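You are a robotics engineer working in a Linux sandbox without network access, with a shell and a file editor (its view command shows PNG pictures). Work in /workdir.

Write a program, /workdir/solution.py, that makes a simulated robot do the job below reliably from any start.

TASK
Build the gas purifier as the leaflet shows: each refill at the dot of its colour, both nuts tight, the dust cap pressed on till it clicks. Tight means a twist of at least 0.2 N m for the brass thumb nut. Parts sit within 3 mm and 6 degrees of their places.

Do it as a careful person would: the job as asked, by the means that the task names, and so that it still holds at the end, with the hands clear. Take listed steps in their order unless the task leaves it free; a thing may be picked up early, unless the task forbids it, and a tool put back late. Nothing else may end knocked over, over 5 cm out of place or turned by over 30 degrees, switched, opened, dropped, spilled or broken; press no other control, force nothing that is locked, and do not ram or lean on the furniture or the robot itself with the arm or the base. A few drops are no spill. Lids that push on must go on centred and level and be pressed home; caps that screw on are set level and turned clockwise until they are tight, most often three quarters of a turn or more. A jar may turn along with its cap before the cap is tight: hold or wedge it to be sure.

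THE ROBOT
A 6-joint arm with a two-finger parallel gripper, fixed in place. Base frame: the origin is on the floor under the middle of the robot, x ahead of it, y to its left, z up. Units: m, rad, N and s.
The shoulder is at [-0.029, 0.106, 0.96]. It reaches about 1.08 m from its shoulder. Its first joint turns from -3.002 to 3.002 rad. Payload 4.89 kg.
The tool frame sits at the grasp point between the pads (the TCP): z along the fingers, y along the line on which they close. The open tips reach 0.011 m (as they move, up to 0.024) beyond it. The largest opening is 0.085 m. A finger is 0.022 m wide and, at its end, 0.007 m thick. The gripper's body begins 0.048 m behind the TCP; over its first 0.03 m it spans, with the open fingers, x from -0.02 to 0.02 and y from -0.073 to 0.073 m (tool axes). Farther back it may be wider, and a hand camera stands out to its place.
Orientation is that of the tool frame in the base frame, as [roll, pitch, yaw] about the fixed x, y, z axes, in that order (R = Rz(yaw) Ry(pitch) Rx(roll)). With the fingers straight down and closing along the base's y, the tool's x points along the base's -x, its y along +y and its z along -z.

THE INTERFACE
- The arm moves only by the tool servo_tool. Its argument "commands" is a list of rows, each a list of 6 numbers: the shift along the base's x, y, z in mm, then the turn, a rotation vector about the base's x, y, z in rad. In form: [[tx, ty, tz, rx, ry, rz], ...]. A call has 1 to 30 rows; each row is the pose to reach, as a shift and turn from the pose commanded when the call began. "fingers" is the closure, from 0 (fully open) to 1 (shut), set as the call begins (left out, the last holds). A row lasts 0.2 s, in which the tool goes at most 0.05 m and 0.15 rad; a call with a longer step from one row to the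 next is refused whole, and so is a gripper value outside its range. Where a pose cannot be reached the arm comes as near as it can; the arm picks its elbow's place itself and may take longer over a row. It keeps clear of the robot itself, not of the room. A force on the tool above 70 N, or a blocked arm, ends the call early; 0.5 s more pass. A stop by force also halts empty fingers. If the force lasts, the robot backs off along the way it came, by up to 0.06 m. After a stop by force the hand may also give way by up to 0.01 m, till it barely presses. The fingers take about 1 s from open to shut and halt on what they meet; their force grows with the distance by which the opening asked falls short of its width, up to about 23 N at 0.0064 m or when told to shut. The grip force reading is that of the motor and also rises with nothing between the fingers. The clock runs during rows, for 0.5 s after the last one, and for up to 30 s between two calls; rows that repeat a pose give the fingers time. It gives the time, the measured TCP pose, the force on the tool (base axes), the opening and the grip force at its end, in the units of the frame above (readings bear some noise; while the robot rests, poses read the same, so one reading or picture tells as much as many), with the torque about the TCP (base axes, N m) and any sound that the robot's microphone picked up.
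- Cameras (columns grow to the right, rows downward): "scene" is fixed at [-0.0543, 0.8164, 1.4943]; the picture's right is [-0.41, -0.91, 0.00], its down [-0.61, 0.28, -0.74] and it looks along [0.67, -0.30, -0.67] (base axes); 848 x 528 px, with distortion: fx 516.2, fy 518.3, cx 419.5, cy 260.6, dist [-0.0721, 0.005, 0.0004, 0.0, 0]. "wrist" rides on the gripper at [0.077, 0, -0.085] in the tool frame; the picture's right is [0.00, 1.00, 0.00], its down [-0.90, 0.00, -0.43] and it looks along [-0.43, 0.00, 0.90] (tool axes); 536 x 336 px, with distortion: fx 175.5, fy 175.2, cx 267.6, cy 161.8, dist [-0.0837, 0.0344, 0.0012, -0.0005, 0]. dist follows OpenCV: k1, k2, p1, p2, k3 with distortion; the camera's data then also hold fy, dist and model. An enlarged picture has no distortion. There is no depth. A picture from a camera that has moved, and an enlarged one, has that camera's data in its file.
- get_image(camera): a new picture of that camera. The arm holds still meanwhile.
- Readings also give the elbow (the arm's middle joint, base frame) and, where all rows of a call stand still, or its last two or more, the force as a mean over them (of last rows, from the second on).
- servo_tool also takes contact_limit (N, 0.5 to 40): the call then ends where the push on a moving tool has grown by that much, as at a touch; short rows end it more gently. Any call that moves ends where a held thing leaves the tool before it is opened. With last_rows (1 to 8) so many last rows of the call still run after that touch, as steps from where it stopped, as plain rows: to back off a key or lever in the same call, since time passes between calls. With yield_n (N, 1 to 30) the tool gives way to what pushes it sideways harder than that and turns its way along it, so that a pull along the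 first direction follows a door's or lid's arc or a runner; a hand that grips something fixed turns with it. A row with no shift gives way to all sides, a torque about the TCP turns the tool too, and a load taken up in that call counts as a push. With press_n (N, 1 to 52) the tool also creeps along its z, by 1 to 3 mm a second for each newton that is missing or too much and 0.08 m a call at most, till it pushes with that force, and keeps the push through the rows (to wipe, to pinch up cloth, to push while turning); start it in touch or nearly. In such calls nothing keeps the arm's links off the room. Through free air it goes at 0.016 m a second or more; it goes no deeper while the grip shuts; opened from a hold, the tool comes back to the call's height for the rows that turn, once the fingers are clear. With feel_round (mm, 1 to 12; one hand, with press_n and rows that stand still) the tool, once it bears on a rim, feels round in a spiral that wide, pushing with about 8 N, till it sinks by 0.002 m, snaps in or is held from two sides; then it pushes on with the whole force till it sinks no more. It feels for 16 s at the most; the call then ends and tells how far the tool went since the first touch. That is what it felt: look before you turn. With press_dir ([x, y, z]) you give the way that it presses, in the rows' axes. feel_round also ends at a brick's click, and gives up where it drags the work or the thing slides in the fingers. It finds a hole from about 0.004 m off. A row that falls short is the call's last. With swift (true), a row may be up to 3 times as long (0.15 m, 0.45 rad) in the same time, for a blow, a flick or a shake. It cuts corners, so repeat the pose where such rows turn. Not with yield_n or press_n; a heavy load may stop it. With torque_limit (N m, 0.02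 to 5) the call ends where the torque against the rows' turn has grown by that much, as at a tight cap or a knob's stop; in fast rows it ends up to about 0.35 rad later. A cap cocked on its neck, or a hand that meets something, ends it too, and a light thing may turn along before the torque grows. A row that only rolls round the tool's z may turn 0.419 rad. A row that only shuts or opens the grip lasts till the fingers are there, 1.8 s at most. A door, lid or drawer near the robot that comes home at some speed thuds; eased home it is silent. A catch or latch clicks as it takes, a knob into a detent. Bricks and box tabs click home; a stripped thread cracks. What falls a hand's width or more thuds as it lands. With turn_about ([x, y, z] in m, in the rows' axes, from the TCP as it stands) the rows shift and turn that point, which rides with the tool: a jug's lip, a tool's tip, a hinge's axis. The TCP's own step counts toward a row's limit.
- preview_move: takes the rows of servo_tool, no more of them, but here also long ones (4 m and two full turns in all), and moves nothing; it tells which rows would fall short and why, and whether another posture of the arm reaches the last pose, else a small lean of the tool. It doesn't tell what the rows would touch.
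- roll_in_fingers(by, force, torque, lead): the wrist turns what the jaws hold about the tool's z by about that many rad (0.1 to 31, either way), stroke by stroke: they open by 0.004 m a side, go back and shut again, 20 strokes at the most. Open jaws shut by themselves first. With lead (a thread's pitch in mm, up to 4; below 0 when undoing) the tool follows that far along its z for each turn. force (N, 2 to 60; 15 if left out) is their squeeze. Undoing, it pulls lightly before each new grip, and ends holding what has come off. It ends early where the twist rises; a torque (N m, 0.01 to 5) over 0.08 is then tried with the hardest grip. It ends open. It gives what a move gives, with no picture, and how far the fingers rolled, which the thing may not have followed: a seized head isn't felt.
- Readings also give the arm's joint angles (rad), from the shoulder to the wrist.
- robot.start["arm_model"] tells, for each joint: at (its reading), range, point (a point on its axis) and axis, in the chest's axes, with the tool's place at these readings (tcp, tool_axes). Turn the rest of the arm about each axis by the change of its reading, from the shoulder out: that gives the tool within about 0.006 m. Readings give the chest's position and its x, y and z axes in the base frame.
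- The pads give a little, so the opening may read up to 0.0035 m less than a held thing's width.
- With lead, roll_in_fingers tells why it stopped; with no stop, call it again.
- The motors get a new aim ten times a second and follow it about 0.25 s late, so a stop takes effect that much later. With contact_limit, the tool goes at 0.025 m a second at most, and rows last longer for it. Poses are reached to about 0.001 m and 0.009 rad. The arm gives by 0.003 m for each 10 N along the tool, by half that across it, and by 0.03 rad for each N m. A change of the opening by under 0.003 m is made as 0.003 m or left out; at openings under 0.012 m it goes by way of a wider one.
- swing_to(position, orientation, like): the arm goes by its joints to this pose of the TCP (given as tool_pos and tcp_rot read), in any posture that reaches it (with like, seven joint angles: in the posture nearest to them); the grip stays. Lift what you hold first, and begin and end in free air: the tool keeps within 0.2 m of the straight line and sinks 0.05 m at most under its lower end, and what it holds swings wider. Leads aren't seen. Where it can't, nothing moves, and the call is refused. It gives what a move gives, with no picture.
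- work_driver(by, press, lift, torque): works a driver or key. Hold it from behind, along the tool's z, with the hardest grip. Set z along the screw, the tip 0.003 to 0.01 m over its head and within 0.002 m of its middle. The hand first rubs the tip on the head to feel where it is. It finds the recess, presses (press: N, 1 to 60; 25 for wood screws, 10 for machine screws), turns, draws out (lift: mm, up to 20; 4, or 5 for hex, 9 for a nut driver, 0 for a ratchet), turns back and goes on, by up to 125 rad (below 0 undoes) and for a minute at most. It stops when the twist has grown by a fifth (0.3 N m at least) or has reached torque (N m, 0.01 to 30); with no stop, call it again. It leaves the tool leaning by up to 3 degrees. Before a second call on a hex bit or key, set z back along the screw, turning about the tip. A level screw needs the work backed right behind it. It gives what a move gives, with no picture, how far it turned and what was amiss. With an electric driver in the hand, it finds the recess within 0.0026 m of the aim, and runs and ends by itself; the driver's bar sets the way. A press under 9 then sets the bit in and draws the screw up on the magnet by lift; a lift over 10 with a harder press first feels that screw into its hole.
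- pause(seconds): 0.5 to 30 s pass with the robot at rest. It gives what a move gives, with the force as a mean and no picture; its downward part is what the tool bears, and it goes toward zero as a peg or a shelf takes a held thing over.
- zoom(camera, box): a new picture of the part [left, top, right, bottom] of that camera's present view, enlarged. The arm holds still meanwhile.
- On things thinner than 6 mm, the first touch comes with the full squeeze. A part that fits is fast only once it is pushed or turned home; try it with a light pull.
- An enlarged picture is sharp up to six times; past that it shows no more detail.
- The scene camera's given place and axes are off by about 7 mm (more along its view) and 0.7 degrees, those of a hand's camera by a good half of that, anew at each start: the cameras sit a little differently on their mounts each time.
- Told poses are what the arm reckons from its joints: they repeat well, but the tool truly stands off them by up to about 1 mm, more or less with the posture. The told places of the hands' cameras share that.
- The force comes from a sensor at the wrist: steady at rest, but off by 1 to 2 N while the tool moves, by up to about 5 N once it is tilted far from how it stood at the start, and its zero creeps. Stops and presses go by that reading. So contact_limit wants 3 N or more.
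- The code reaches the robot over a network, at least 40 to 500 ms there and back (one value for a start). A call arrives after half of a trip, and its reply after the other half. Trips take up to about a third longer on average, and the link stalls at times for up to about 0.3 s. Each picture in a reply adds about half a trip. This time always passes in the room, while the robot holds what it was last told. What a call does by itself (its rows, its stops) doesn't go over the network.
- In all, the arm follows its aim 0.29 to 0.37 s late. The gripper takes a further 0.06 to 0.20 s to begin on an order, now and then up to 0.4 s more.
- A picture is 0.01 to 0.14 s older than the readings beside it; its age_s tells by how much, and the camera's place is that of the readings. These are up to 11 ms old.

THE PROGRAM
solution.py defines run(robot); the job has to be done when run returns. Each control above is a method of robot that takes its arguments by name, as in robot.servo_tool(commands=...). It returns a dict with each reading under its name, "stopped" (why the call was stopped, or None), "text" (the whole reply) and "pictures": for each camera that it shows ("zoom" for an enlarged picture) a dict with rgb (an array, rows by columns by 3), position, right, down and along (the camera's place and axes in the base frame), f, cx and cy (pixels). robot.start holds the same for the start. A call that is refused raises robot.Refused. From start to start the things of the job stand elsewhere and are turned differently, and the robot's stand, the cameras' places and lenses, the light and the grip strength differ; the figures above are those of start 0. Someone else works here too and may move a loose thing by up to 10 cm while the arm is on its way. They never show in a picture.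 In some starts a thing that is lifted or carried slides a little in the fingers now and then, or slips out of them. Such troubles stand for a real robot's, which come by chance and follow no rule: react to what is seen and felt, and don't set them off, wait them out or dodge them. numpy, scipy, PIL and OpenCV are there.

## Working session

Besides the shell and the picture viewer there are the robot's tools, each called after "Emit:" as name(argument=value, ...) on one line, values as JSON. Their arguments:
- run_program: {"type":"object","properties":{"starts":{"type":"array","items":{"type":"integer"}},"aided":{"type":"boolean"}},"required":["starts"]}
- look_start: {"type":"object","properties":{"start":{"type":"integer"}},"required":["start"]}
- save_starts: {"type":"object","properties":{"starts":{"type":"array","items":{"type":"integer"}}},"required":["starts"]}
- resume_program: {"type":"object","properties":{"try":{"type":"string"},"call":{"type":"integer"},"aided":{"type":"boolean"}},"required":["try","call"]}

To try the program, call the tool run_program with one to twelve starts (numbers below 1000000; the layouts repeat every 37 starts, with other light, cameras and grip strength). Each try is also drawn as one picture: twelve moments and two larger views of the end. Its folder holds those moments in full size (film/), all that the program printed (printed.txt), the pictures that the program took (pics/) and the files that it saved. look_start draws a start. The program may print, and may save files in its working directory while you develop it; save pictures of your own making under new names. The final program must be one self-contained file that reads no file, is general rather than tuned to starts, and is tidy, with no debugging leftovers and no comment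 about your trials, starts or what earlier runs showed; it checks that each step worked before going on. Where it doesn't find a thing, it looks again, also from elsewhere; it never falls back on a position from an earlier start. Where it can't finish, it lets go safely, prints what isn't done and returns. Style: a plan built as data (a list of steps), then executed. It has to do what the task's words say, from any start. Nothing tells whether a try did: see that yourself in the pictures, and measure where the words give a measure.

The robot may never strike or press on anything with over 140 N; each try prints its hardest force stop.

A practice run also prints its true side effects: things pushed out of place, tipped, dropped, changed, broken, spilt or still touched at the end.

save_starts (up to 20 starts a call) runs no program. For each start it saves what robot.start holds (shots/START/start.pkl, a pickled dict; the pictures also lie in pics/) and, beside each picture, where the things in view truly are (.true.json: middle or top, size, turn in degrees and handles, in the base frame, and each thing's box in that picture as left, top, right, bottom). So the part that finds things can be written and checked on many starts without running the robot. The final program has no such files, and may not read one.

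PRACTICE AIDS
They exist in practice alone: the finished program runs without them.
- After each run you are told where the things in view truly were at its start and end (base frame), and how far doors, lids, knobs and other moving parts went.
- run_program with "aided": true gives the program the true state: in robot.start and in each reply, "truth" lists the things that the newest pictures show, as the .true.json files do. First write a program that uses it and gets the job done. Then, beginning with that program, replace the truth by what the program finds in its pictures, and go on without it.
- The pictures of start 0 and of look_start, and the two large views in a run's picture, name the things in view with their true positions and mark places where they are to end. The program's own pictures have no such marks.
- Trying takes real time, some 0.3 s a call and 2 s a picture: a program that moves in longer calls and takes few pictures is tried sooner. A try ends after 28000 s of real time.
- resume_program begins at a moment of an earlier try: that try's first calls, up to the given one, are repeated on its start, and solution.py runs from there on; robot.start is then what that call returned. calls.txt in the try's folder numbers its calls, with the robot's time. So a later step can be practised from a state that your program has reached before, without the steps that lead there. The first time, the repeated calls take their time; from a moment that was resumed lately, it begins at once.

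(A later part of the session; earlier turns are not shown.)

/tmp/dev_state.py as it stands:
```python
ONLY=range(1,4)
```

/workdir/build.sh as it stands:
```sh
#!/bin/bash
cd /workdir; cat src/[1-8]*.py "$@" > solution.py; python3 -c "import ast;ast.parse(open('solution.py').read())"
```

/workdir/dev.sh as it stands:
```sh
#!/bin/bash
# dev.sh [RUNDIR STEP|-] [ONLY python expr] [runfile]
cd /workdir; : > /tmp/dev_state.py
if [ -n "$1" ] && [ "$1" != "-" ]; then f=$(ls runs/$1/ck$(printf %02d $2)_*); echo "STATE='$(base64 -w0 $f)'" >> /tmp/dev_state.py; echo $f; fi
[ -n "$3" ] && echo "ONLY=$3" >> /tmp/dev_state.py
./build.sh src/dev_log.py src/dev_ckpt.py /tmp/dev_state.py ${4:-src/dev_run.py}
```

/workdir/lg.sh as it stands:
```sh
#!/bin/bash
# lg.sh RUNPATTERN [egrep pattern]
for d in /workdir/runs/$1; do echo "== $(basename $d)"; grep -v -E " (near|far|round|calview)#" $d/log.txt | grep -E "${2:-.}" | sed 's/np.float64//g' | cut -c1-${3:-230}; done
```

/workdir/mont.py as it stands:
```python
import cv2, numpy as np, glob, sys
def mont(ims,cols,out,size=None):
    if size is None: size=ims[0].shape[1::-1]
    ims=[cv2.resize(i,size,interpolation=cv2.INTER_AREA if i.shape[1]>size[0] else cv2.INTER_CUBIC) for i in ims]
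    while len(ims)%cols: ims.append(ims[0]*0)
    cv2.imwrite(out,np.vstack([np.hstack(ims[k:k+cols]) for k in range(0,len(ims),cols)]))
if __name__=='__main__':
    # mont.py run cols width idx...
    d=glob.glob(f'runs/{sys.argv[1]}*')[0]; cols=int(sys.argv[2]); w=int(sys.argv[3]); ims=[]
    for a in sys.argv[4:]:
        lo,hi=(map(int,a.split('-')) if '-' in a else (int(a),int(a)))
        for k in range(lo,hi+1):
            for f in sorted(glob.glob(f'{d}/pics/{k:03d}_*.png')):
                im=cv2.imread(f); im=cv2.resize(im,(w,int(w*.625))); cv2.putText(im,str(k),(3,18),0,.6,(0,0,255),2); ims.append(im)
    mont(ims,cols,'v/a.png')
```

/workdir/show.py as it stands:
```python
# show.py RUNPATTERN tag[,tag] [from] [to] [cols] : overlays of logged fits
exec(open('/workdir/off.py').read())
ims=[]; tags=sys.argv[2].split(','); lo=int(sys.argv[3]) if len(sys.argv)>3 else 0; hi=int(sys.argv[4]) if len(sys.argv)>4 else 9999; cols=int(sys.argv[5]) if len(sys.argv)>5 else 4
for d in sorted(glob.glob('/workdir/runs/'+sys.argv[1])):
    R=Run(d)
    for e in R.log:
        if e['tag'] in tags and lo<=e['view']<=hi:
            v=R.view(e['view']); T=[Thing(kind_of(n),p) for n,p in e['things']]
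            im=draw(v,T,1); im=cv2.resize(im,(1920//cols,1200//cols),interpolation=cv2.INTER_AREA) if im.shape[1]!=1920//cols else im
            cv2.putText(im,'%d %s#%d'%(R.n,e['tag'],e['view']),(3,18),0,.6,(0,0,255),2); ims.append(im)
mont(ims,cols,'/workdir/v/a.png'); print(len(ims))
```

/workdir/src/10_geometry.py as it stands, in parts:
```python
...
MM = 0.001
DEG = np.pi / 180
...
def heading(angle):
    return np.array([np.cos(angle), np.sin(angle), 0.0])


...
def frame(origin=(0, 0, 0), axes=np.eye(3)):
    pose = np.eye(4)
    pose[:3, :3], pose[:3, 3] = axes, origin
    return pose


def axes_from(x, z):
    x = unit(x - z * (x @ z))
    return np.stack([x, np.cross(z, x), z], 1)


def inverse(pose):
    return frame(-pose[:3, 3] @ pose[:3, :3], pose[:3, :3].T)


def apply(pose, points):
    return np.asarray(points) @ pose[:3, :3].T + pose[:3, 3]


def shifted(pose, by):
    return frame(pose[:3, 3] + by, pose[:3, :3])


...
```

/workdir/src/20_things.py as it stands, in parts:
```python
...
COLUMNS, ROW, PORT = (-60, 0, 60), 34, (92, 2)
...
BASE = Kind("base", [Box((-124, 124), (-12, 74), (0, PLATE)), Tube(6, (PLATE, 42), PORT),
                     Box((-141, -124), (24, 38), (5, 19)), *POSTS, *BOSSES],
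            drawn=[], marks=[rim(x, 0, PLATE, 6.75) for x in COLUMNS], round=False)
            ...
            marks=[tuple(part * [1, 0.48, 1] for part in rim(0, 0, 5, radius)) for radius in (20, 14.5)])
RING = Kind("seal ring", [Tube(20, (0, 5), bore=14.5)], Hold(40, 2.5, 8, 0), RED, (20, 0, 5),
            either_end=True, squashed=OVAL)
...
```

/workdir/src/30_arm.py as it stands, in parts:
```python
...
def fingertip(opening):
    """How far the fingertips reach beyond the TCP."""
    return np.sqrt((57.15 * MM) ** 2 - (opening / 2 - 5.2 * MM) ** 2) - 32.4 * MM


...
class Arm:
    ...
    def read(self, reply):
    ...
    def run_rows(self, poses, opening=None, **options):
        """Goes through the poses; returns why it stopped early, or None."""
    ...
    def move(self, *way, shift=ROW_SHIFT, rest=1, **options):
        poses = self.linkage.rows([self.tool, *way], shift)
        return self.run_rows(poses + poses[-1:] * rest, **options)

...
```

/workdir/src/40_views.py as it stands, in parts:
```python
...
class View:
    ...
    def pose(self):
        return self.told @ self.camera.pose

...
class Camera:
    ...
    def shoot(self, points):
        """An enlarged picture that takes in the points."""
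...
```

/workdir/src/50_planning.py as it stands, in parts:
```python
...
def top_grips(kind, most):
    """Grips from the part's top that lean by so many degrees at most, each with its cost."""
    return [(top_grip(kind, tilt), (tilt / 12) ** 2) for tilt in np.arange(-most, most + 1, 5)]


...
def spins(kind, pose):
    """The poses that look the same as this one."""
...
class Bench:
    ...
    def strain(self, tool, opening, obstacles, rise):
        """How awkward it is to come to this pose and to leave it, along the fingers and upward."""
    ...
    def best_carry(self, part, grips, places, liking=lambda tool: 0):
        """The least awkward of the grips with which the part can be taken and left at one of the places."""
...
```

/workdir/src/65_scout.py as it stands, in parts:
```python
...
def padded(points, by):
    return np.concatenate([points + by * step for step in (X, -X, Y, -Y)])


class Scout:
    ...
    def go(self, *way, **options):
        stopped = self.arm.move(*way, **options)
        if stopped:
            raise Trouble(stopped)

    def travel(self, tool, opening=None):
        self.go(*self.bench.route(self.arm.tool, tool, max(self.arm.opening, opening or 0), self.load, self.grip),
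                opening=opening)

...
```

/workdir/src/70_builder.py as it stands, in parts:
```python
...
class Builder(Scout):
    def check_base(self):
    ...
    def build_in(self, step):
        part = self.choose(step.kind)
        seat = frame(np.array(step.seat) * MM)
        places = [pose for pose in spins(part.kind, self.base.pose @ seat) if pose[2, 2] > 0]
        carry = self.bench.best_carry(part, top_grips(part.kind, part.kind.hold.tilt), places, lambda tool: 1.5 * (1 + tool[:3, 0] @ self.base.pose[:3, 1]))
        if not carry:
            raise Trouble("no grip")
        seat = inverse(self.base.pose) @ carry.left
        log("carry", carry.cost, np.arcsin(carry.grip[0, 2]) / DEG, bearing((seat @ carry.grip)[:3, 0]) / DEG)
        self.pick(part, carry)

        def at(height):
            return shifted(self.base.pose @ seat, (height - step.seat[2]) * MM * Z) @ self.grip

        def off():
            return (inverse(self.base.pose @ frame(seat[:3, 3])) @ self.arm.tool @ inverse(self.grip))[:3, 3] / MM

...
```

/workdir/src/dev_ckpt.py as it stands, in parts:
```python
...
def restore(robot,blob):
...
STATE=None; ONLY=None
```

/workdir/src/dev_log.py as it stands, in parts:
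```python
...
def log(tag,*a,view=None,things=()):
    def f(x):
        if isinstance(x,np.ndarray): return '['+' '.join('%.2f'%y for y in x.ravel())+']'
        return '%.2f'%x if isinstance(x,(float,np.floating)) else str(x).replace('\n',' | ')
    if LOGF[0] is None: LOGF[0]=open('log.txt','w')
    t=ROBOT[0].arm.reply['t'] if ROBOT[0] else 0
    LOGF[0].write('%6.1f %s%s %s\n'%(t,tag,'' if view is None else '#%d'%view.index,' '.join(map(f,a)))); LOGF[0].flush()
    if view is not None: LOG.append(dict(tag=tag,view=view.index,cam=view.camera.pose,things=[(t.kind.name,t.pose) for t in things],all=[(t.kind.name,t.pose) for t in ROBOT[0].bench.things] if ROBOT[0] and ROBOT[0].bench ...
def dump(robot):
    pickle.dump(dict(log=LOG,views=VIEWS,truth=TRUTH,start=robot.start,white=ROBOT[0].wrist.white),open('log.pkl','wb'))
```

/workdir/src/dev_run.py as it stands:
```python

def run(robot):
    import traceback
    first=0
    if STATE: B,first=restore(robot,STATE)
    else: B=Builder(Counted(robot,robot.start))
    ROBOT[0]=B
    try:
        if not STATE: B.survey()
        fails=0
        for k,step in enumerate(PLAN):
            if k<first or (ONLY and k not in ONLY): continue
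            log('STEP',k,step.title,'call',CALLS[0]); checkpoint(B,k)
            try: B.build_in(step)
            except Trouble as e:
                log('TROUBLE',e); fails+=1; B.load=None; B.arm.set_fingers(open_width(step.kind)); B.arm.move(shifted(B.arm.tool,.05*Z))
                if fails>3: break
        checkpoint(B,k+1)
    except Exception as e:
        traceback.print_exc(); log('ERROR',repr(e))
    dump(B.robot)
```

```bash
cd /workdir && python3 - <<'EOF'
s=open('src/70_builder.py').read()
s=s.replace("places = [pose for pose in spins(part.kind, self.base.pose @ seat) if pose[2, 2] > 0]","lift = 7 * MM * (step.finish == 'spring') * Z\n        places = [shifted(pose, lift) for pose in spins(part.kind, self.base.pose @ seat) if pose[2, 2] > 0]")
s=s.replace("seat = inverse(self.base.pose) @ carry.left","seat = inverse(self.base.pose) @ shifted(carry.left, -lift)")
open('src/70_builder.py','w').write(s)
EOF
cat >> off.py <<'EOF'
def load_ck(run,k):
    import base64
    g=globals(); 
    if 'restore' not in g:
        g.setdefault('log',lambda *a,**k:None); exec(open('/workdir/src/dev_ckpt.py').read(),g)
    f=glob.glob(f'/workdir/runs/{run}/ck{k:02d}_*')[0]
    class R0: Refused=Exception
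    return restore(R0(),base64.b64encode(open(f,'rb').read()))[0]
EOF
cat > v/t7.py <<'EOF'
exec(open('/workdir/off.py').read())
for r in sorted(glob.glob('runs/025_*')):
    B=load_ck(r[5:],3)
    for part in [t for t in B.bench.things if t.kind is RING]:
        places=[shifted(p,.007*Z) for p in spins(RING,B.base.pose@frame(np.array([0,34,26])*MM)) if p[2,2]>0]
        c=B.bench.best_carry(part,top_grips(RING,0),places); print(r,(part.pose[2,3]-B.bench.top)/MM,c and c.cost)
EOF
timeout 300 python3 v/t7.py
```

```text
runs/025_start0 14.307418956155725 0.8600719686161724
runs/025_start0 14.936188122668392 0.8605036814625779
runs/025_start0 14.601576639152958 0.8598747111252646
runs/025_start1 14.919595304989318 0.8575384408495785
runs/025_start1 14.567392335569917 0.8587097969036922
runs/025_start1 14.448126876916211 0.8575684644408762
runs/025_start2 14.948907855157788 0.88077820414922
runs/025_start2 14.641362090734411 0.8806416365865044
runs/025_start2 14.894340481974021 0.8817932146309744
runs/025_start4 14.352152385203153 0.8582121213065811
runs/025_start4 13.966688177741714 0.8578230882701461
runs/025_start4 14.103318204700232 0.8578460966377913
```

```bash
cd /workdir && sed -i 's/Hold(40, 2.5, 8, 0), RED/Hold(40, 2.5, 7, 0), RED/' src/20_things.py && ./dev.sh - - 'range(1,4)'
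```

```text
(no output)
```

Emit:
run_program(starts=[0,1,2,4], aided=true)

```text
start 0: the program ran to its end; ended at 127 s after 78 calls; force stops 0; side effects: none; picture: runs/026_start0/film.png
truly, at the start (base frame, m): purifier base middle [0.662, 0.518, 0.838], turned 160.0 degrees; red seal ring middle [0.316, 0.699, 0.768], turned -48.0 degrees; bronze frit middle [0.368, 0.745, 0.768], turned -48.0 degrees; blue moisture refill middle [0.569, 0.732, 0.794], turned -38.0 degrees; clear sleeve middle [0.893, 0.386, 0.809], turned 33.0 degrees; sleeve head middle [0.779, 0.374, 0.772], turned 81.0 degrees; red seal ring middle [0.366, 0.643, 0.768], turned -48.0 degrees; bronze frit middle [0.418, 0.689, 0.768], turned -48.0 degrees; green oxygen refill middle [0.494, 0.809, 0.794], turned -31.0 degrees; clear sleeve middle [0.989, 0.42, 0.801], turned 163.0 degrees; sleeve head middle [0.859, 0.308, 0.772], turned -45.0 degrees; red seal ring middle [0.416, 0.587, 0.768], turned -48.0 degrees; bronze frit middle [0.468, 0.634, 0.768], turned -48.0 degrees; black hydrocarbon refill middle [0.517, 0.755, 0.794], turned 144.0 degrees; clear sleeve middle [0.929, 0.48, 0.801], turned -27.0 degrees; sleeve head middle [0.912, 0.255, 0.772], turned -45.0 degrees
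truly, at the end (base frame, m): purifier base middle [0.662, 0.518, 0.838], turned 160.0 degrees; red seal ring middle [0.321, 0.7, 0.768], turned -47.0 degrees; bronze frit middle [0.368, 0.744, 0.768], turned -48.0 degrees; blue moisture refill middle [0.569, 0.732, 0.794], turned -38.0 degrees; red seal ring middle [0.363, 0.641, 0.769], turned -46.0 degrees; bronze frit middle [0.419, 0.688, 0.768], turned -48.0 degrees; green oxygen refill middle [0.493, 0.807, 0.794], turned -30.0 degrees; red seal ring middle [0.421, 0.589, 0.768], turned -47.0 degrees; bronze frit middle [0.469, 0.633, 0.768], turned -48.0 degrees; black hydrocarbon refill middle [0.516, 0.754, 0.794], turned 144.0 degrees; clear sleeve middle [0.929, 0.48, 0.801], turned -27.0 degrees; teal clamp bar middle [0.712, 0.241, 0.765], turned -40.0 degrees; filling parts board middle [0.429, 0.698, 0.76], turned -48.0 degrees

start 1: the program ran to its end; ended at 187 s after 126 calls; force stops 0; side effects: none; picture: runs/026_start1/film.png
truly, at the start (base frame, m): purifier base middle [0.61, 0.444, 0.838], turned 62.0 degrees; red seal ring middle [0.29, 0.66, 0.768], turned -46.0 degrees; bronze frit middle [0.34, 0.709, 0.768], turned -46.0 degrees; blue moisture refill middle [0.527, 0.649, 0.794], turned 17.0 degrees; clear sleeve middle [0.781, 0.565, 0.801], turned -138.0 degrees; sleeve head middle [0.771, 0.325, 0.772], turned -45.0 degrees; red seal ring middle [0.342, 0.606, 0.768], turned -46.0 degrees; bronze frit middle [0.393, 0.655, 0.768], turned -46.0 degrees; green oxygen refill middle [0.463, 0.77, 0.794], turned 170.0 degrees; clear sleeve middle [0.964, 0.375, 0.801], turned -93.0 degrees; sleeve head middle [0.824, 0.272, 0.772], turned -45.0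 degrees; red seal ring middle [0.395, 0.552, 0.768], turned -46.0 degrees; bronze frit middle [0.445, 0.601, 0.768], turned -46.0 degrees; black hydrocarbon refill middle [0.48, 0.711, 0.794], turned -70.0 degrees; clear sleeve middle [0.919, 0.302, 0.809], turned 71.0 degrees; sleeve head middle [0.877, 0.219, 0.772], turned -45.0 degrees
truly, at the end (base frame, m): purifier base middle [0.61, 0.444, 0.838], turned 62.0 degrees; red seal ring middle [0.583, 0.398, 0.779], turned -3.0 degrees; bronze frit middle [0.343, 0.705, 0.768], turned -44.0 degrees; blue moisture refill middle [0.53, 0.648, 0.794], turned 18.0 degrees; clear sleeve middle [0.781, 0.565, 0.801], turned -138.0 degrees; sleeve head middle [0.771, 0.325, 0.772], turned -45.0 degrees; red seal ring middle [0.611, 0.451, 0.786], turned 5.0 degrees; bronze frit middle [0.396, 0.652, 0.768], turned -44.0 degrees; green oxygen refill middle [0.464, 0.768, 0.794], turned 172.0 degrees; clear sleeve middle [0.964, 0.375, 0.801], turned -93.0 degrees; red seal ring middle [0.402, 0.547, 0.769], turned -53.0 degrees; bronze frit middle [0.45, 0.599, 0.768], turned -45.0 degrees; black hydrocarbon refill middle [0.482, 0.709, 0.794], turned -69.0 degrees; clear sleeve middle [0.919, 0.302, 0.809], turned 71.0 degrees; sleeve head middle [0.877, 0.219, 0.772], turned -45.0 degrees; teal clamp bar middle [0.739, 0.187, 0.772], turned -45.0 degrees

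start 2: the program ran to its end; ended at 152 s after 99 calls; force stops 0; side effects: none; picture: runs/026_start2/film.png
truly, at the start (base frame, m): purifier base middle [0.656, 0.51, 0.838], turned -65.0 degrees; red seal ring middle [0.331, 0.699, 0.768], turned -45.0 degrees; bronze frit middle [0.38, 0.749, 0.768], turned -45.0 degrees; blue moisture refill middle [0.55, 0.706, 0.794], turned -45.0 degrees; clear sleeve middle [0.98, 0.431, 0.801], turned -121.0 degrees; sleeve head middle [0.802, 0.398, 0.772], turned -118.0 degrees; red seal ring middle [0.384, 0.646, 0.768], turned -45.0 degrees; bronze frit middle [0.433, 0.695, 0.768], turned -45.0 degrees; green oxygen refill middle [0.468, 0.822, 0.794], turned -36.0 degrees; clear sleeve middle [0.806, 0.541, 0.801], turned 76.0 degrees; sleeve head middle [0.859, 0.308, 0.772], turned -45.0 degrees; red seal ring middle [0.437, 0.593, 0.768], turned -45.0 degrees; bronze frit middle [0.486, 0.642, 0.768], turned -45.0 degrees; black hydrocarbon refill middle [0.509, 0.778, 0.794], turned 168.0 degrees; clear sleeve middle [0.936, 0.32, 0.809], turned -101.0 degrees; sleeve head middle [0.912, 0.255, 0.772], turned -45.0 degrees
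truly, at the end (base frame, m): purifier base middle [0.656, 0.51, 0.838], turned -65.0 degrees; red seal ring middle [0.333, 0.7, 0.769], turned -44.0 degrees; bronze frit middle [0.38, 0.748, 0.768], turned -43.0 degrees; blue moisture refill middle [0.549, 0.705, 0.794], turned -45.0 degrees; clear sleeve middle [0.98, 0.431, 0.801], turned -121.0 degrees; sleeve head middle [0.802, 0.398, 0.772], turned -118.0 degrees; red seal ring middle [0.637, 0.558, 0.787], turned -19.0 degrees; bronze frit middle [0.433, 0.695, 0.768], turned -43.0 degrees; green oxygen refill middle [0.467, 0.821, 0.794], turned -36.0 degrees; clear sleeve middle [0.806, 0.541, 0.801], turned 76.0 degrees; sleeve head middle [0.859, 0.308, 0.772], turned -45.0 degrees; red seal ring middle [0.442, 0.593, 0.768], turned -51.0 degrees; bronze frit middle [0.486, 0.642, 0.768], turned -44.0 degrees; black hydrocarbon refill middle [0.508, 0.777, 0.794], turned 168.0 degrees; clear sleeve middle [0.936, 0.32, 0.809], turned -101.0 degrees; sleeve head middle [0.912, 0.255, 0.772], turned -45.0 degrees

start 4: the program ran to its end; ended at 165 s after 99 calls; force stops 1, the hardest at 75 N; side effects: none; picture: runs/026_start4/film.png
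truly, at the start (base frame, m): purifier base middle [0.52, 0.537, 0.838], turned 68.0 degrees; red seal ring middle [0.214, 0.728, 0.768], turned -47.0 degrees; bronze frit middle [0.265, 0.776, 0.768], turned -47.0 degrees; blue moisture refill middle [0.472, 0.739, 0.794], turned 176.0 degrees; clear sleeve middle [0.735, 0.592, 0.801], turned 8.0 degrees; sleeve head middle [0.7, 0.396, 0.772], turned -45.0 degrees; red seal ring middle [0.266, 0.673, 0.768], turned -47.0 degrees; bronze frit middle [0.316, 0.722, 0.768], turned -47.0 degrees; green oxygen refill middle [0.29, 0.946, 0.786], turned 86.0 degrees; clear sleeve middle [0.902, 0.39, 0.801], turned 156.0 degrees; sleeve head middle [0.753, 0.343, 0.772], turned -45.0 degrees; red seal ring middle [0.317, 0.619, 0.768], turned -47.0 degrees; bronze frit middle [0.368, 0.667, 0.768], turned -47.0 degrees; black hydrocarbon refill middle [0.426, 0.813, 0.794], turned 161.0 degrees; clear sleeve middle [0.749, 0.481, 0.809], turned 126.0 degrees; sleeve head middle [0.806, 0.29, 0.772], turned -45.0 degrees
truly, at the end (base frame, m): purifier base middle [0.519, 0.537, 0.838], turned 68.0 degrees; red seal ring middle [0.213, 0.735, 0.768], turned -41.0 degrees; bronze frit middle [0.259, 0.774, 0.768], turned -46.0 degrees; blue moisture refill middle [0.466, 0.732, 0.794], turned 173.0 degrees; clear sleeve middle [0.735, 0.592, 0.801], turned 8.0 degrees; sleeve head middle [0.7, 0.396, 0.772], turned -45.0 degrees; red seal ring middle [0.52, 0.546, 0.787], turned -12.0 degrees; bronze frit middle [0.31, 0.719, 0.768], turned -48.0 degrees; green oxygen refill middle [0.29, 0.946, 0.786], turned 86.0 degrees; clear sleeve middle [0.902, 0.39, 0.801], turned 156.0 degrees; red seal ring middle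 [0.31, 0.622, 0.768], turned -30.0 degrees; bronze frit middle [0.361, 0.67, 0.77], turned -39.0 degrees; black hydrocarbon refill middle [0.45, 0.83, 0.771], turned 143.0 degrees; clear sleeve middle [0.749, 0.481, 0.809], turned 126.0 degrees; filling parts board middle [0.321, 0.729, 0.76], turned -48.0 degrees
```

```bash
cd /workdir && ./lg.sh '026_*' 'TROUBLE|ERROR|raise|grip |down|heard|over|insert|load' 130
```

```text
== 026_start0
  94.1 down None [-0.49 0.03 0.83]
  96.1 grip 38.60 23.00 [0.00 0.10 0.40]
  97.2 raise [0.12 -0.46 35.37] 0.00 17.00 [0.20 0.40 -0.40]
  97.2 TROUBLE the fingers did not close on the part
 112.2 down None [-0.15 0.23 0.23]
 114.2 grip 40.20 22.90 [1.00 0.20 -0.20]
 115.1 raise [-0.66 -0.68 34.57] 12.90 1.00 [1.20 0.00 0.00]
 115.1 TROUBLE the fingers did not close on the part
 123.6 TROUBLE no grip
== 026_start1
  95.7 down None [0.56 0.50 0.21]
  97.8 grip 38.40 21.30 [-0.30 0.10 0.10]
  99.2 raise [0.89 -0.44 35.89] 18.80 21.30 [0.00 0.00 -0.30]
 100.8 load#25 0.30 [0.15 0.14 0.15] [-0.07 0.76 -0.73] 18.80
 109.0 load#27 0.33 [-0.39 0.03 -0.06] [-0.02 2.46 -0.19] 18.80
 112.0 over#29 0 None 38.40 21.90
 113.3 over#30 -2 None 38.80 21.50
 114.7 over#31 -4 None 38.80 21.30
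 116.2 over#32 -6 None 38.80 22.10
 117.9 over#33 -10 None 38.80 21.80
 121.1 insert#34 None [-0.10 -0.23 6.01] 38.80 [-0.60 0.30 0.10] [-0.02 -0.05 0.02]
 137.9 down None [0.26 -0.20 0.59]
 139.9 grip 40.10 21.70 [-1.10 -0.30 0.90]
 141.3 raise [0.00 0.18 34.71] 19.60 21.90 [-0.40 -0.60 -0.20]
 142.9 load#40 0.26 [0.13 0.08 0.32] [0.08 1.68 0.05] 19.60
 152.9 load#42 0.42 [-0.48 -0.48 0.06] [-0.57 4.32 -1.40] 18.80
 156.0 over#44 0 None 35.50 22.90
 157.5 over#45 -2 None 38.80 22.30
 158.8 over#46 -4 None 38.80 22.10
 160.4 over#47 -6 None 38.80 22.00
 161.9 over#48 -10 None 38.80 21.70
 164.4 insert#49 stopped in row 8:  [0.69 -0.13 14.79] 38.80 [0.40 1.30 0.60] [0.04 -0.05 0.01]
 181.1 down None [-0.63 -0.08 -0.06]
 183.1 grip 39.10 21.80 [-0.90 -0.30 0.30]
 184.2 raise [-0.04 0.03 35.06] 0.00 12.60 [-0.40 0.50 0.00]
 184.2 TROUBLE the fingers did not close on the part
== 026_start2
  96.3 down None [0.66 -0.30 0.14]
  97.9 grip 39.60 41.20 [0.50 -0.60 0.40]
  99.2 raise [0.40 0.30 34.76] 18.70 40.30 [0.80 0.20 -0.20]
 100.8 load#25 0.42 [-0.75 0.28 -0.75] [0.21 -0.01 0.17] 18.70
 107.6 load#27 0.29 [-0.50 0.20 0.14] [-0.09 4.11 -0.96] 18.70
 110.6 over#29 0 None 38.40 41.40
 112.0 over#30 -2 None 39.60 41.10
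 113.6 over#31 -4 None 40.10 40.70
 115.1 over#32 -6 None 40.10 40.60
 116.9 over#33 -10 None 40.10 40.60
 119.5 insert#34 stopped in row 9:  [-0.22 0.94 14.09] 40.10 [1.20 0.40 0.60] [0.06 0.01 0.01]
 136.1 down None [0.01 0.43 0.03]
 137.7 grip 38.40 39.00 [1.00 -0.10 0.50]
 138.8 raise [0.62 0.21 34.77] 0.00 2.90 [1.00 -0.10 0.30]
 138.8 TROUBLE the fingers did not close on the part
 147.6 TROUBLE no grip
== 026_start4
 102.2 down None [0.48 0.85 -0.27]
 104.1 grip 39.50 25.70 [0.90 -0.50 -0.10]
 105.7 raise [0.63 0.34 34.07] 0.00 16.90 [0.70 -0.10 0.00]
 105.7 TROUBLE the fingers did not close on the part
 123.0 down None [-0.17 -0.64 -0.17]
 124.4 grip 38.80 26.10 [0.30 -0.50 0.10]
 125.9 raise [-0.76 -0.33 35.97] 18.90 25.70 [0.40 -0.30 -0.30]
 127.6 load#29 0.26 [0.44 0.22 0.35] [0.04 -0.77 -0.28] 18.90
 134.8 load#31 0.35 [0.54 0.66 0.62] [0.06 2.66 -1.45] 18.90
 138.3 over#33 0 None 19.60 2.20
 140.1 over#34 -2 None 0.00 16.10
 142.6 over#35 -4 None 0.00 16.00
 145.0 over#36 -6 None 0.00 16.30
 147.3 over#37 -10 stopped in row 7: the force on 0.00 18.90
 149.0 insert#38 stopped in row 3:  [1.12 -0.83 39.01] 0.00 [0.40 0.00 0.00] [-0.01 0.05 -0.01]
 160.7 TROUBLE no grip
```

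```bash
cd /workdir && ./lg.sh '024_start[01]' 'seek|part#|down|grip |raise|STEP' 150 | awk '/STEP [4-9]/{skip=1} /^==/{skip=0} !skip'; ./lg.sh '026_*' 'seek|part#' 150; python3 show.py '026_start[124]' over,insert,check 29 38 6 
```

```text
== 024_start0
  47.8 STEP 1 seal ring at the blue dot call 42
  73.2 seek#22 seal ring 1.73 ((1.0), 0.73, True) [0.07 0.22 0.17] 14.61 0.00
  78.2 part#24 0.76 1.00 [0.30 -0.11 -0.20] 14.41
  80.6 down None [-0.17 0.12 -0.05]
  82.5 grip 39.80 22.70 [0.10 0.30 0.90]
  83.6 raise [0.02 -0.80 5.75] 9.70 11.00 [0.70 0.20 0.80]
  86.5 STEP 2 seal ring at the green dot call 56
  92.3 seek#26 seal ring 1.80 ((1.0), 0.8, True) [0.30 -0.21 0.08] 14.55 0.00
  95.6 part#28 0.75 0.86 [0.32 -0.05 -0.16] 14.39
  98.0 down None [-0.23 0.64 -0.76]
  99.6 grip 10.10 23.00 [4.30 -3.10 5.70]
 102.8 STEP 3 seal ring at the black dot call 69
 108.3 seek#30 seal ring 1.80 ((1.0), 0.8, True) [-3.01 1.36 0.33] 14.58 0.00
 111.4 part#32 0.76 0.92 [0.33 -0.17 -0.17] 14.41
 113.9 down None [-0.57 -0.08 -0.85]
 115.8 grip 40.20 22.90 [0.20 0.30 5.30]
 117.6 raise [-0.43 0.01 6.05] 10.10 23.10 [0.60 0.80 1.00]
== 024_start1
  51.0 STEP 1 seal ring at the blue dot call 42
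  86.2 seek#22 seal ring 1.78 ((1.0), 0.78, True) [-0.17 -0.10 -0.47] 14.82 0.00
  91.9 part#24 0.75 1.00 [-0.31 -0.67 -0.14] 14.68
  94.5 down None [0.13 -0.04 -0.44]
  95.8 grip 40.10 21.60 [-0.70 0.30 0.50]
  97.4 raise [1.45 -1.02 7.94] 10.40 21.90 [1.90 -2.40 4.60]
 101.0 STEP 2 seal ring at the green dot call 56
 107.1 seek#26 seal ring 1.78 ((1.0), 0.78, True) [1.46 -3.41 -0.07] 14.72 0.00
 110.3 part#28 0.71 1.00 [0.30 -0.85 -0.25] 14.48
 112.8 down None [0.00 0.23 0.77]
 114.9 grip 39.50 21.60 [-0.20 0.10 0.00]
 116.5 raise [-0.23 0.34 7.23] 19.20 21.80 [-0.70 -1.30 2.30]
 135.1 STEP 3 seal ring at the black dot call 83
 142.5 seek#36 seal ring 1.75 ((1.0), 0.75, True) [1.20 -1.47 0.19] 14.94 0.00
 145.5 part#38 0.75 1.00 [-0.31 -0.67 -0.19] 14.75
 148.1 down None [-0.19 0.24 0.24]
 150.2 grip 40.10 21.60 [-1.20 -0.50 0.70]
 152.4 raise [0.04 -0.40 7.06] 19.20 21.90 [-1.30 0.10 2.00]
== 026_start0
  85.6 seek#22 seal ring 1.77 ((1.0), 0.77, True) [0.09 0.43 0.36] 14.47 0.00
  91.3 part#24 0.76 1.00 [-0.48 -0.04 -0.21] 14.26
 105.7 seek#26 seal ring 1.82 ((1.0), 0.82, True) [-50.95 54.37 0.05] 14.19 0.00
 109.4 part#28 0.85 1.00 [0.03 0.24 0.07] 14.26
 123.6 seek#30 seal ring 1.59 ((1.0), 0.74, False) [4.49 1.26 -0.07] 6.56 23.81
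== 026_start1
  87.2 seek#22 seal ring 1.76 ((1.0), 0.76, True) [-0.26 -0.34 -1.25] 14.18 0.00
  92.7 part#24 0.72 1.00 [-0.04 -0.90 0.30] 14.48
 131.1 seek#37 seal ring 1.78 ((1.0), 0.78, True) [2.08 -1.67 -0.55] 14.72 0.00
 134.8 part#39 0.79 1.00 [0.30 -1.49 -0.26] 14.46
 174.6 seek#52 seal ring 1.79 ((1.0), 0.79, True) [4.11 -1.81 -0.16] 14.66 0.00
 178.2 part#54 0.82 1.00 [-0.45 -1.07 -0.14] 14.52
== 026_start2
  88.4 seek#22 seal ring 1.79 ((1.0), 0.79, True) [-0.30 0.42 -0.13] 14.57 0.00
  93.3 part#24 0.73 1.00 [-0.01 0.15 -0.15] 14.42
 129.6 seek#37 seal ring 1.79 ((1.0), 0.79, True) [0.27 0.35 -0.20] 14.46 0.00
 133.3 part#39 0.75 1.00 [-0.02 0.09 -0.25] 14.21
 147.6 seek#41 seal ring 1.59 ((1.0), 0.74, False) [5.14 0.20 -0.04] 7.03 22.58
== 026_start4
  92.9 seek#22 seal ring 1.81 ((1.0), 0.81, True) [-0.50 0.71 -0.04] 14.21 0.00
  99.0 part#24 0.76 1.00 [-0.36 0.75 -0.27] 13.94
 115.6 seek#26 seal ring 1.79 ((1.0), 0.79, True) [-3.00 2.17 0.88] 14.49 0.00
 119.8 part#28 0.82 1.00 [-0.48 0.78 -0.25] 14.24
 160.7 seek#41 seal ring 1.60 ((1.0), 0.75, False) [-1.08 7.99 1.04] 6.04 24.59
20
```

View /workdir/v/a.png

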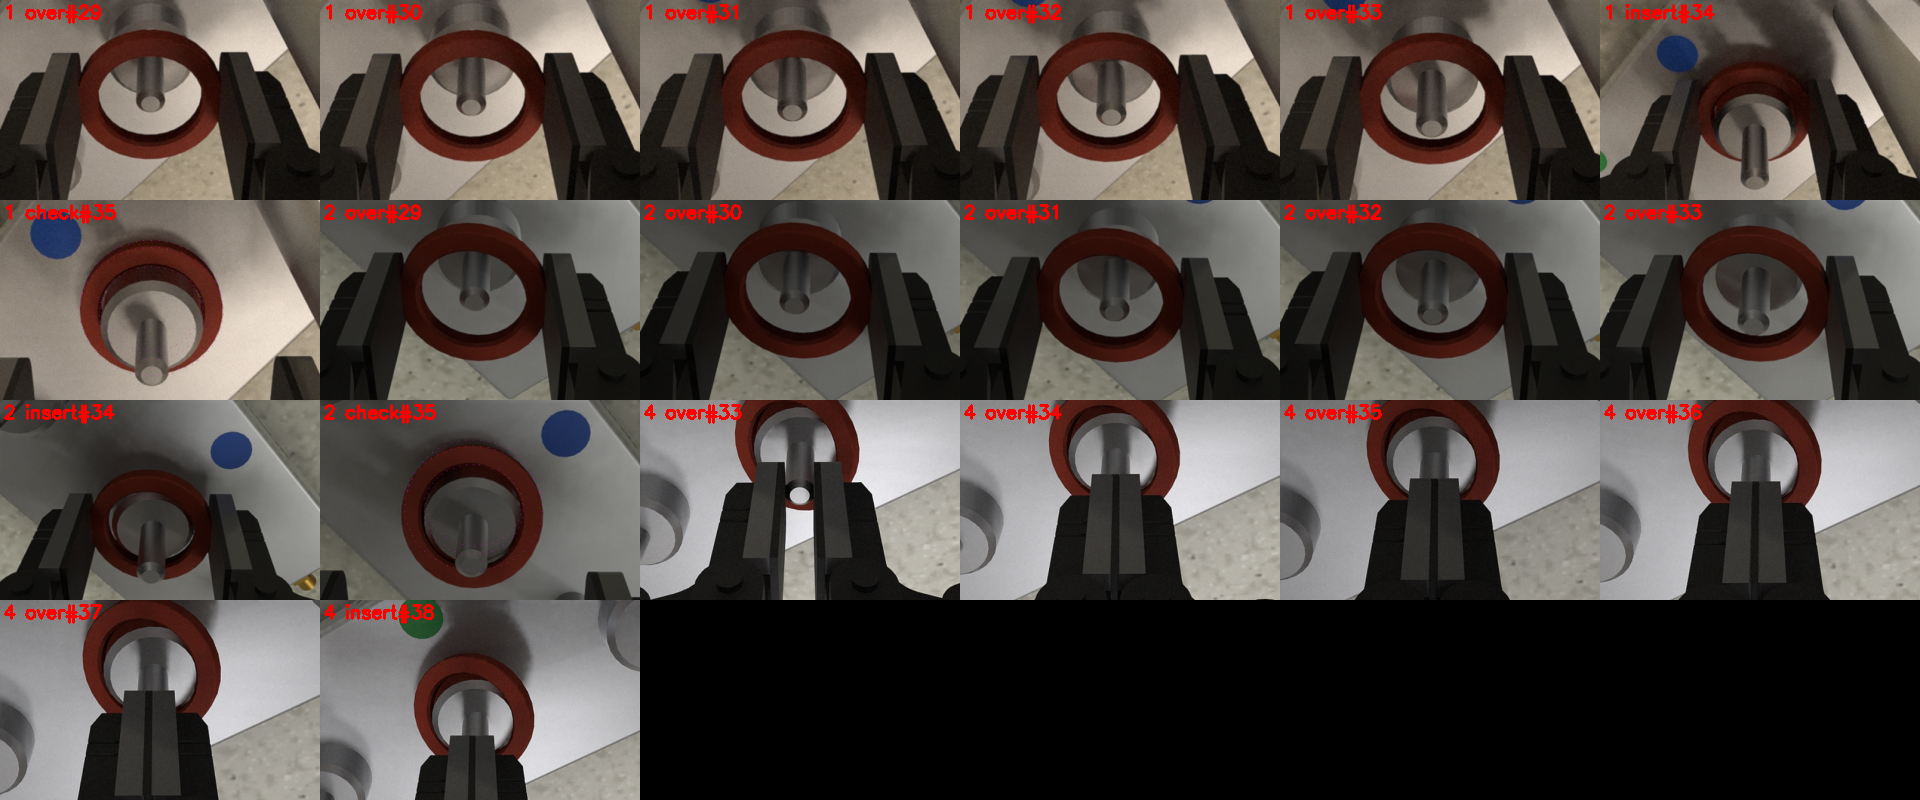

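```bash
cd /workdir
cat > src/dev_x.py <<'EOF'

def run(robot):
    import traceback
    B,first=restore(robot,STATE); ROBOT[0]=B; A=B.arm
    try:
        for x,yaw in zip(COLUMNS,(-90,-135,-45)):
            def at(h,yaw=yaw): return B.base.pose@frame(np.array([x,ROW,h])*MM+fingertip(.029)*Z,axes_from(heading(yaw*DEG),-Z))
            pts=padded(apply(B.base.pose@frame(np.array([x,ROW,35])*MM),RING.corners),.01)
            def h(): return (apply(inverse(B.base.pose),A.tool[:3,3])-[x*MM,ROW*MM,fingertip(.029)])/MM
            B.load=None; B.travel(at(100),.029); B.check_base(); B.go(at(52),opening=.029)
            log('before',h(),view=B.wrist.shoot(pts))
            s=A.move(at(28),shift=2*MM,contact_limit=4); log('touch',s and s[:20],h(),A.force,view=B.wrist.shoot(pts))
            A.run_rows([A.tool]*8,press_n=8); log('press',h(),A.force,view=B.wrist.shoot(pts))
            B.go(at(70)); log('after',view=B.wrist.shoot(pts))
    except Exception as e:
        traceback.print_exc(); log('ERROR',repr(e))
    dump(B.robot)
EOF
./dev.sh 024_start4 4 '' src/dev_x.py
```

```text
runs/024_start4/ck04_call123.bin
```

Emit:
resume_program(try="024_start4", call=123, aided=true)

```text
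start 4: the program ran to its end; ended at 202 s after 3 calls; force stops 1, the hardest at 101 N; side effects: pur base is still touched; picture: runs/027_start4/film.png
truly, at the start (base frame, m): purifier base middle [0.52, 0.537, 0.838], turned 68.0 degrees; red seal ring middle [0.214, 0.728, 0.768], turned -47.0 degrees; bronze frit middle [0.265, 0.776, 0.768], turned -47.0 degrees; blue moisture refill middle [0.472, 0.739, 0.794], turned 176.0 degrees; clear sleeve middle [0.735, 0.592, 0.801], turned 8.0 degrees; sleeve head middle [0.7, 0.396, 0.772], turned -45.0 degrees; red seal ring middle [0.266, 0.673, 0.768], turned -47.0 degrees; bronze frit middle [0.316, 0.722, 0.768], turned -47.0 degrees; green oxygen refill middle [0.29, 0.946, 0.786], turned 86.0 degrees; clear sleeve middle [0.902, 0.39, 0.801], turned 156.0 degrees; sleeve head middle [0.753, 0.343, 0.772], turned -45.0 degrees; red seal ring middle [0.317, 0.619, 0.768], turned -47.0 degrees; bronze frit middle [0.368, 0.667, 0.768], turned -47.0 degrees; black hydrocarbon refill middle [0.426, 0.813, 0.794], turned 161.0 degrees; clear sleeve middle [0.749, 0.481, 0.809], turned 126.0 degrees; sleeve head middle [0.806, 0.29, 0.772], turned -45.0 degrees
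truly, at the end (base frame, m): purifier base middle [0.518, 0.537, 0.838], turned 68.0 degrees; red seal ring middle [0.519, 0.545, 0.787], turned -14.0 degrees; bronze frit middle [0.265, 0.776, 0.768], turned -46.0 degrees; blue moisture refill middle [0.472, 0.739, 0.794], turned 176.0 degrees; clear sleeve middle [0.735, 0.592, 0.801], turned 8.0 degrees; sleeve head middle [0.7, 0.396, 0.772], turned -45.0 degrees; red seal ring middle [0.497, 0.49, 0.788], turned 4.0 degrees; bronze frit middle [0.316, 0.722, 0.768], turned -47.0 degrees; green oxygen refill middle [0.29, 0.946, 0.786], turned 86.0 degrees; clear sleeve middle [0.902, 0.39, 0.801], turned 156.0 degrees; red seal ring middle [0.54, 0.599, 0.787], turned 102.0 degrees; bronze frit middle [0.368, 0.667, 0.768], turned -47.0 degrees; black hydrocarbon refill middle [0.426, 0.814, 0.794], turned 160.0 degrees; clear sleeve middle [0.749, 0.481, 0.809], turned 126.0 degrees; teal clamp bar middle [0.668, 0.258, 0.772], turned -45.0 degrees; brass thumb nut middle [0.654, 0.35, 0.765], turned -45.0 degrees
Traceback (most recent call last):
  File "solution.py", line 1612, in run
    B.load=None; B.travel(at(100),.029); B.check_base(); B.go(at(52),opening=.029)
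                                                         ~~~~^^^^^^^^^^^^^^^^^^^^^
  File "solution.py", line 1234, in go
    raise Trouble(stopped)
<run_path>.Trouble: stopped in row 3: the force on the tool passed its limit at 101 N (the readings are from after the stop); the commanded pose is now the measured one
```

```bash
cd /workdir && ./lg.sh '027_*' . 130; python3 show.py '027_*' before,touch,press,after 0 99 4
```

```text
== 027_start4
 199.9 base#0 1.00 [1.00 1.00 1.00] [-0.16 0.79 0.33] 0.28
 201.6 ERROR Trouble('stopped in row 3: the force on the tool passed its limit at 101 N (the readings are from after the stop); thTraceback (most recent call last):
  File "/workdir/show.py", line 11, in <module>
    mont(ims,cols,'/workdir/v/a.png'); print(len(ims))
    ~~~~^^^^^^^^^^^^^^^^^^^^^^^^^^^^^
  File "/workdir/mont.py", line 3, in mont
    if size is None: size=ims[0].shape[1::-1]
                          ~~~^^^
IndexError: list index out of range
```

View /workdir/v/a.png

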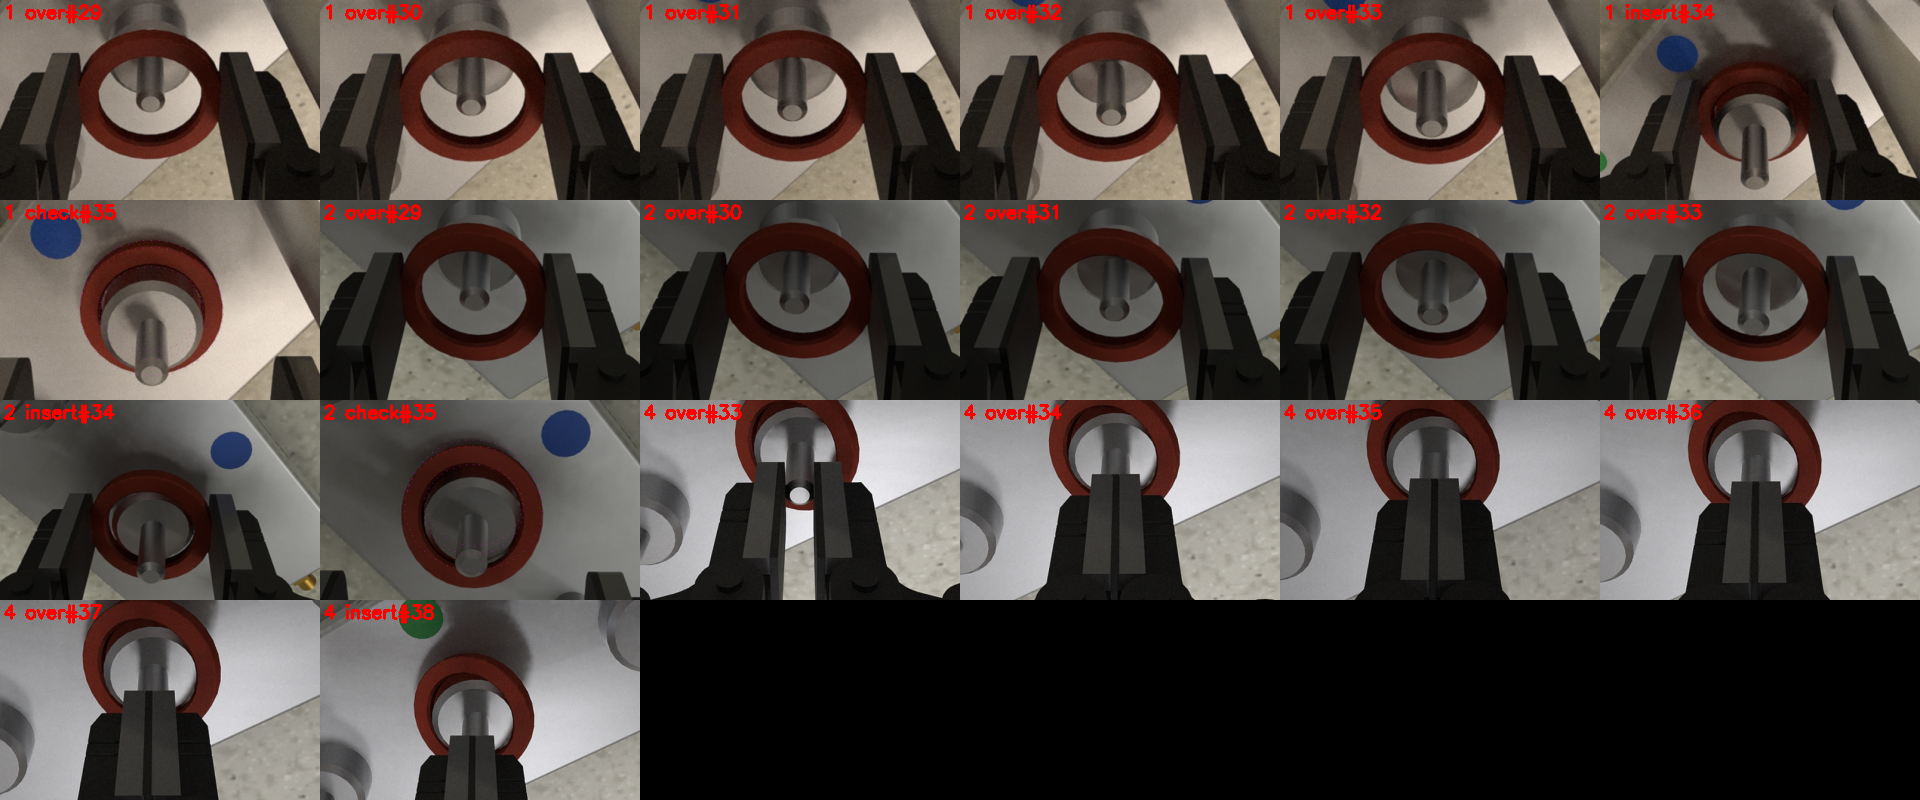

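```bash
cd /workdir && python3 - <<'EOF'
s=open('src/dev_x.py').read()
s=s.replace("for x,yaw in zip(COLUMNS,(-90,-135,-45)):\n            def at(h,yaw=yaw):","for x in COLUMNS:\n            yaw=0\n            def at(h):")
s=s.replace("            pts=padded","""            obs=np.concatenate([B.bench.clutter,apply(B.base.pose,BASE.skin)]); C={}
            for yaw in range(-180,180,10): C[yaw]=B.bench.strain(at(46),.029,obs,.15)+.5*np.sin(yaw*DEG)
            log('yaws',[(k,round(float(v),1)) for k,v in C.items() if v<9]); yaw=min(C,key=C.get); log('yaw',yaw)
            pts=padded""")
open('src/dev_x.py','w').write(s)
EOF
./dev.sh 024_start4 4 '' src/dev_x.py
```

```text
runs/024_start4/ck04_call123.bin
```

Emit:
resume_program(try="024_start4", call=123, aided=true)

```text
start 4: the program ran to its end; ended at 244 s after 30 calls; force stops 0; side effects: none; picture: runs/028_start4/film.png
truly, at the start (base frame, m): purifier base middle [0.52, 0.537, 0.838], turned 68.0 degrees; red seal ring middle [0.214, 0.728, 0.768], turned -47.0 degrees; bronze frit middle [0.265, 0.776, 0.768], turned -47.0 degrees; blue moisture refill middle [0.472, 0.739, 0.794], turned 176.0 degrees; clear sleeve middle [0.735, 0.592, 0.801], turned 8.0 degrees; sleeve head middle [0.7, 0.396, 0.772], turned -45.0 degrees; red seal ring middle [0.266, 0.673, 0.768], turned -47.0 degrees; bronze frit middle [0.316, 0.722, 0.768], turned -47.0 degrees; green oxygen refill middle [0.29, 0.946, 0.786], turned 86.0 degrees; clear sleeve middle [0.902, 0.39, 0.801], turned 156.0 degrees; sleeve head middle [0.753, 0.343, 0.772], turned -45.0 degrees; red seal ring middle [0.317, 0.619, 0.768], turned -47.0 degrees; bronze frit middle [0.368, 0.667, 0.768], turned -47.0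 degrees; black hydrocarbon refill middle [0.426, 0.813, 0.794], turned 161.0 degrees; clear sleeve middle [0.749, 0.481, 0.809], turned 126.0 degrees; sleeve head middle [0.806, 0.29, 0.772], turned -45.0 degrees
truly, at the end (base frame, m): purifier base middle [0.517, 0.536, 0.838], turned 68.0 degrees; red seal ring middle [0.517, 0.544, 0.779], turned -12.0 degrees; bronze frit middle [0.265, 0.776, 0.768], turned -46.0 degrees; blue moisture refill middle [0.472, 0.739, 0.794], turned 176.0 degrees; clear sleeve middle [0.735, 0.592, 0.801], turned 8.0 degrees; sleeve head middle [0.7, 0.396, 0.772], turned -45.0 degrees; red seal ring middle [0.497, 0.49, 0.788], turned 5.0 degrees; bronze frit middle [0.316, 0.722, 0.768], turned -47.0 degrees; green oxygen refill middle [0.29, 0.946, 0.786], turned 86.0 degrees; clear sleeve middle [0.902, 0.39, 0.801], turned 156.0 degrees; sleeve head middle [0.753, 0.343, 0.772], turned -45.0 degrees; red seal ring middle [0.539, 0.6, 0.779], turned 99.0 degrees; bronze frit middle [0.368, 0.667, 0.768], turned -47.0 degrees; black hydrocarbon refill middle [0.426, 0.814, 0.794], turned 160.0 degrees; clear sleeve middle [0.749, 0.481, 0.809], turned 126.0 degrees; sleeve head middle [0.806, 0.29, 0.772], turned -45.0 degrees
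```

```bash
cd /workdir && ./lg.sh '028_*' . 330; python3 show.py '028_*' before,touch,press,after 0 99 4
```

```text
== 028_start4
 193.6 yaws [(-180, 4.5), (-170, 3.8), (-160, 3.1), (-150, 3.0), (-140, 3.0), (-130, 3.0), (-120, 6.4), (-60, 6.9), (-50, 3.6), (30, 4.5), (40, 3.8), (50, 3.8), (60, 7.3), (120, 7.0), (130, 3.5), (140, 3.5), (150, 3.4), (160, 3.3), (170, 4.0)]
 193.6 yaw -130
 205.5 base#0 1.00 [1.00 1.00 1.00] [0.09 1.09 0.38] -0.15
 207.2 before#1 [-0.37 0.37 52.13]
 210.3 touch#2 stopped in row 10: t [-0.11 -0.28 38.03] [0.10 -0.80 0.00]
 213.1 press#3 [0.41 -1.04 32.33] [0.80 0.30 8.40]
 214.8 after#4 
 214.8 yaws [(-180, 3.3), (-170, 3.2), (-160, 1.3), (-150, 1.3), (-140, 1.2), (-130, 1.2), (-120, 1.2), (-110, 1.2), (-100, 1.3), (-90, 1.3), (-80, 1.4), (-70, 1.5), (-60, 1.6), (-50, 1.8), (-40, 2.0), (-10, 4.0), (0, 3.8), (10, 4.0), (20, 2.1), (30, 2.1), (40, 2.1), (50, 2.1), (60, 2.1), (70, 2.1), (80, 2.0), (90, 2.0), (100, 2
 214.8 yaw -130
 218.1 base#5 1.00 [1.00 1.00 1.00] [-0.57 -0.19 -0.01] -2.47
 220.0 before#6 [0.01 -0.02 51.35]
 223.4 touch#7 stopped in row 11: t [0.85 -0.76 34.35] [0.80 0.00 0.00]
 226.2 press#8 [0.54 -0.78 30.25] [3.00 0.40 7.90]
 227.8 after#9 
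 227.8 yaws [(-150, 3.8), (-140, 4.7), (-60, 6.6), (-50, 3.4), (-40, 3.5), (-10, 4.7), (0, 5.2), (10, 4.7), (20, 3.7), (30, 3.7), (40, 5.6), (120, 6.8), (130, 3.4), (140, 3.3), (150, 4.2)]
 227.8 yaw 140
 233.0 base#10 1.00 [1.00 1.00 1.00] [0.28 0.53 0.05] 1.31
 234.9 before#11 [-0.37 -0.11 51.99]
 238.7 touch#12 stopped in row 13: t [0.30 -0.16 30.19] [0.40 -0.70 0.40]
 241.5 press#13 [0.39 -0.12 30.19] [-1.40 -2.60 7.80]
 243.1 after#14 
12
```

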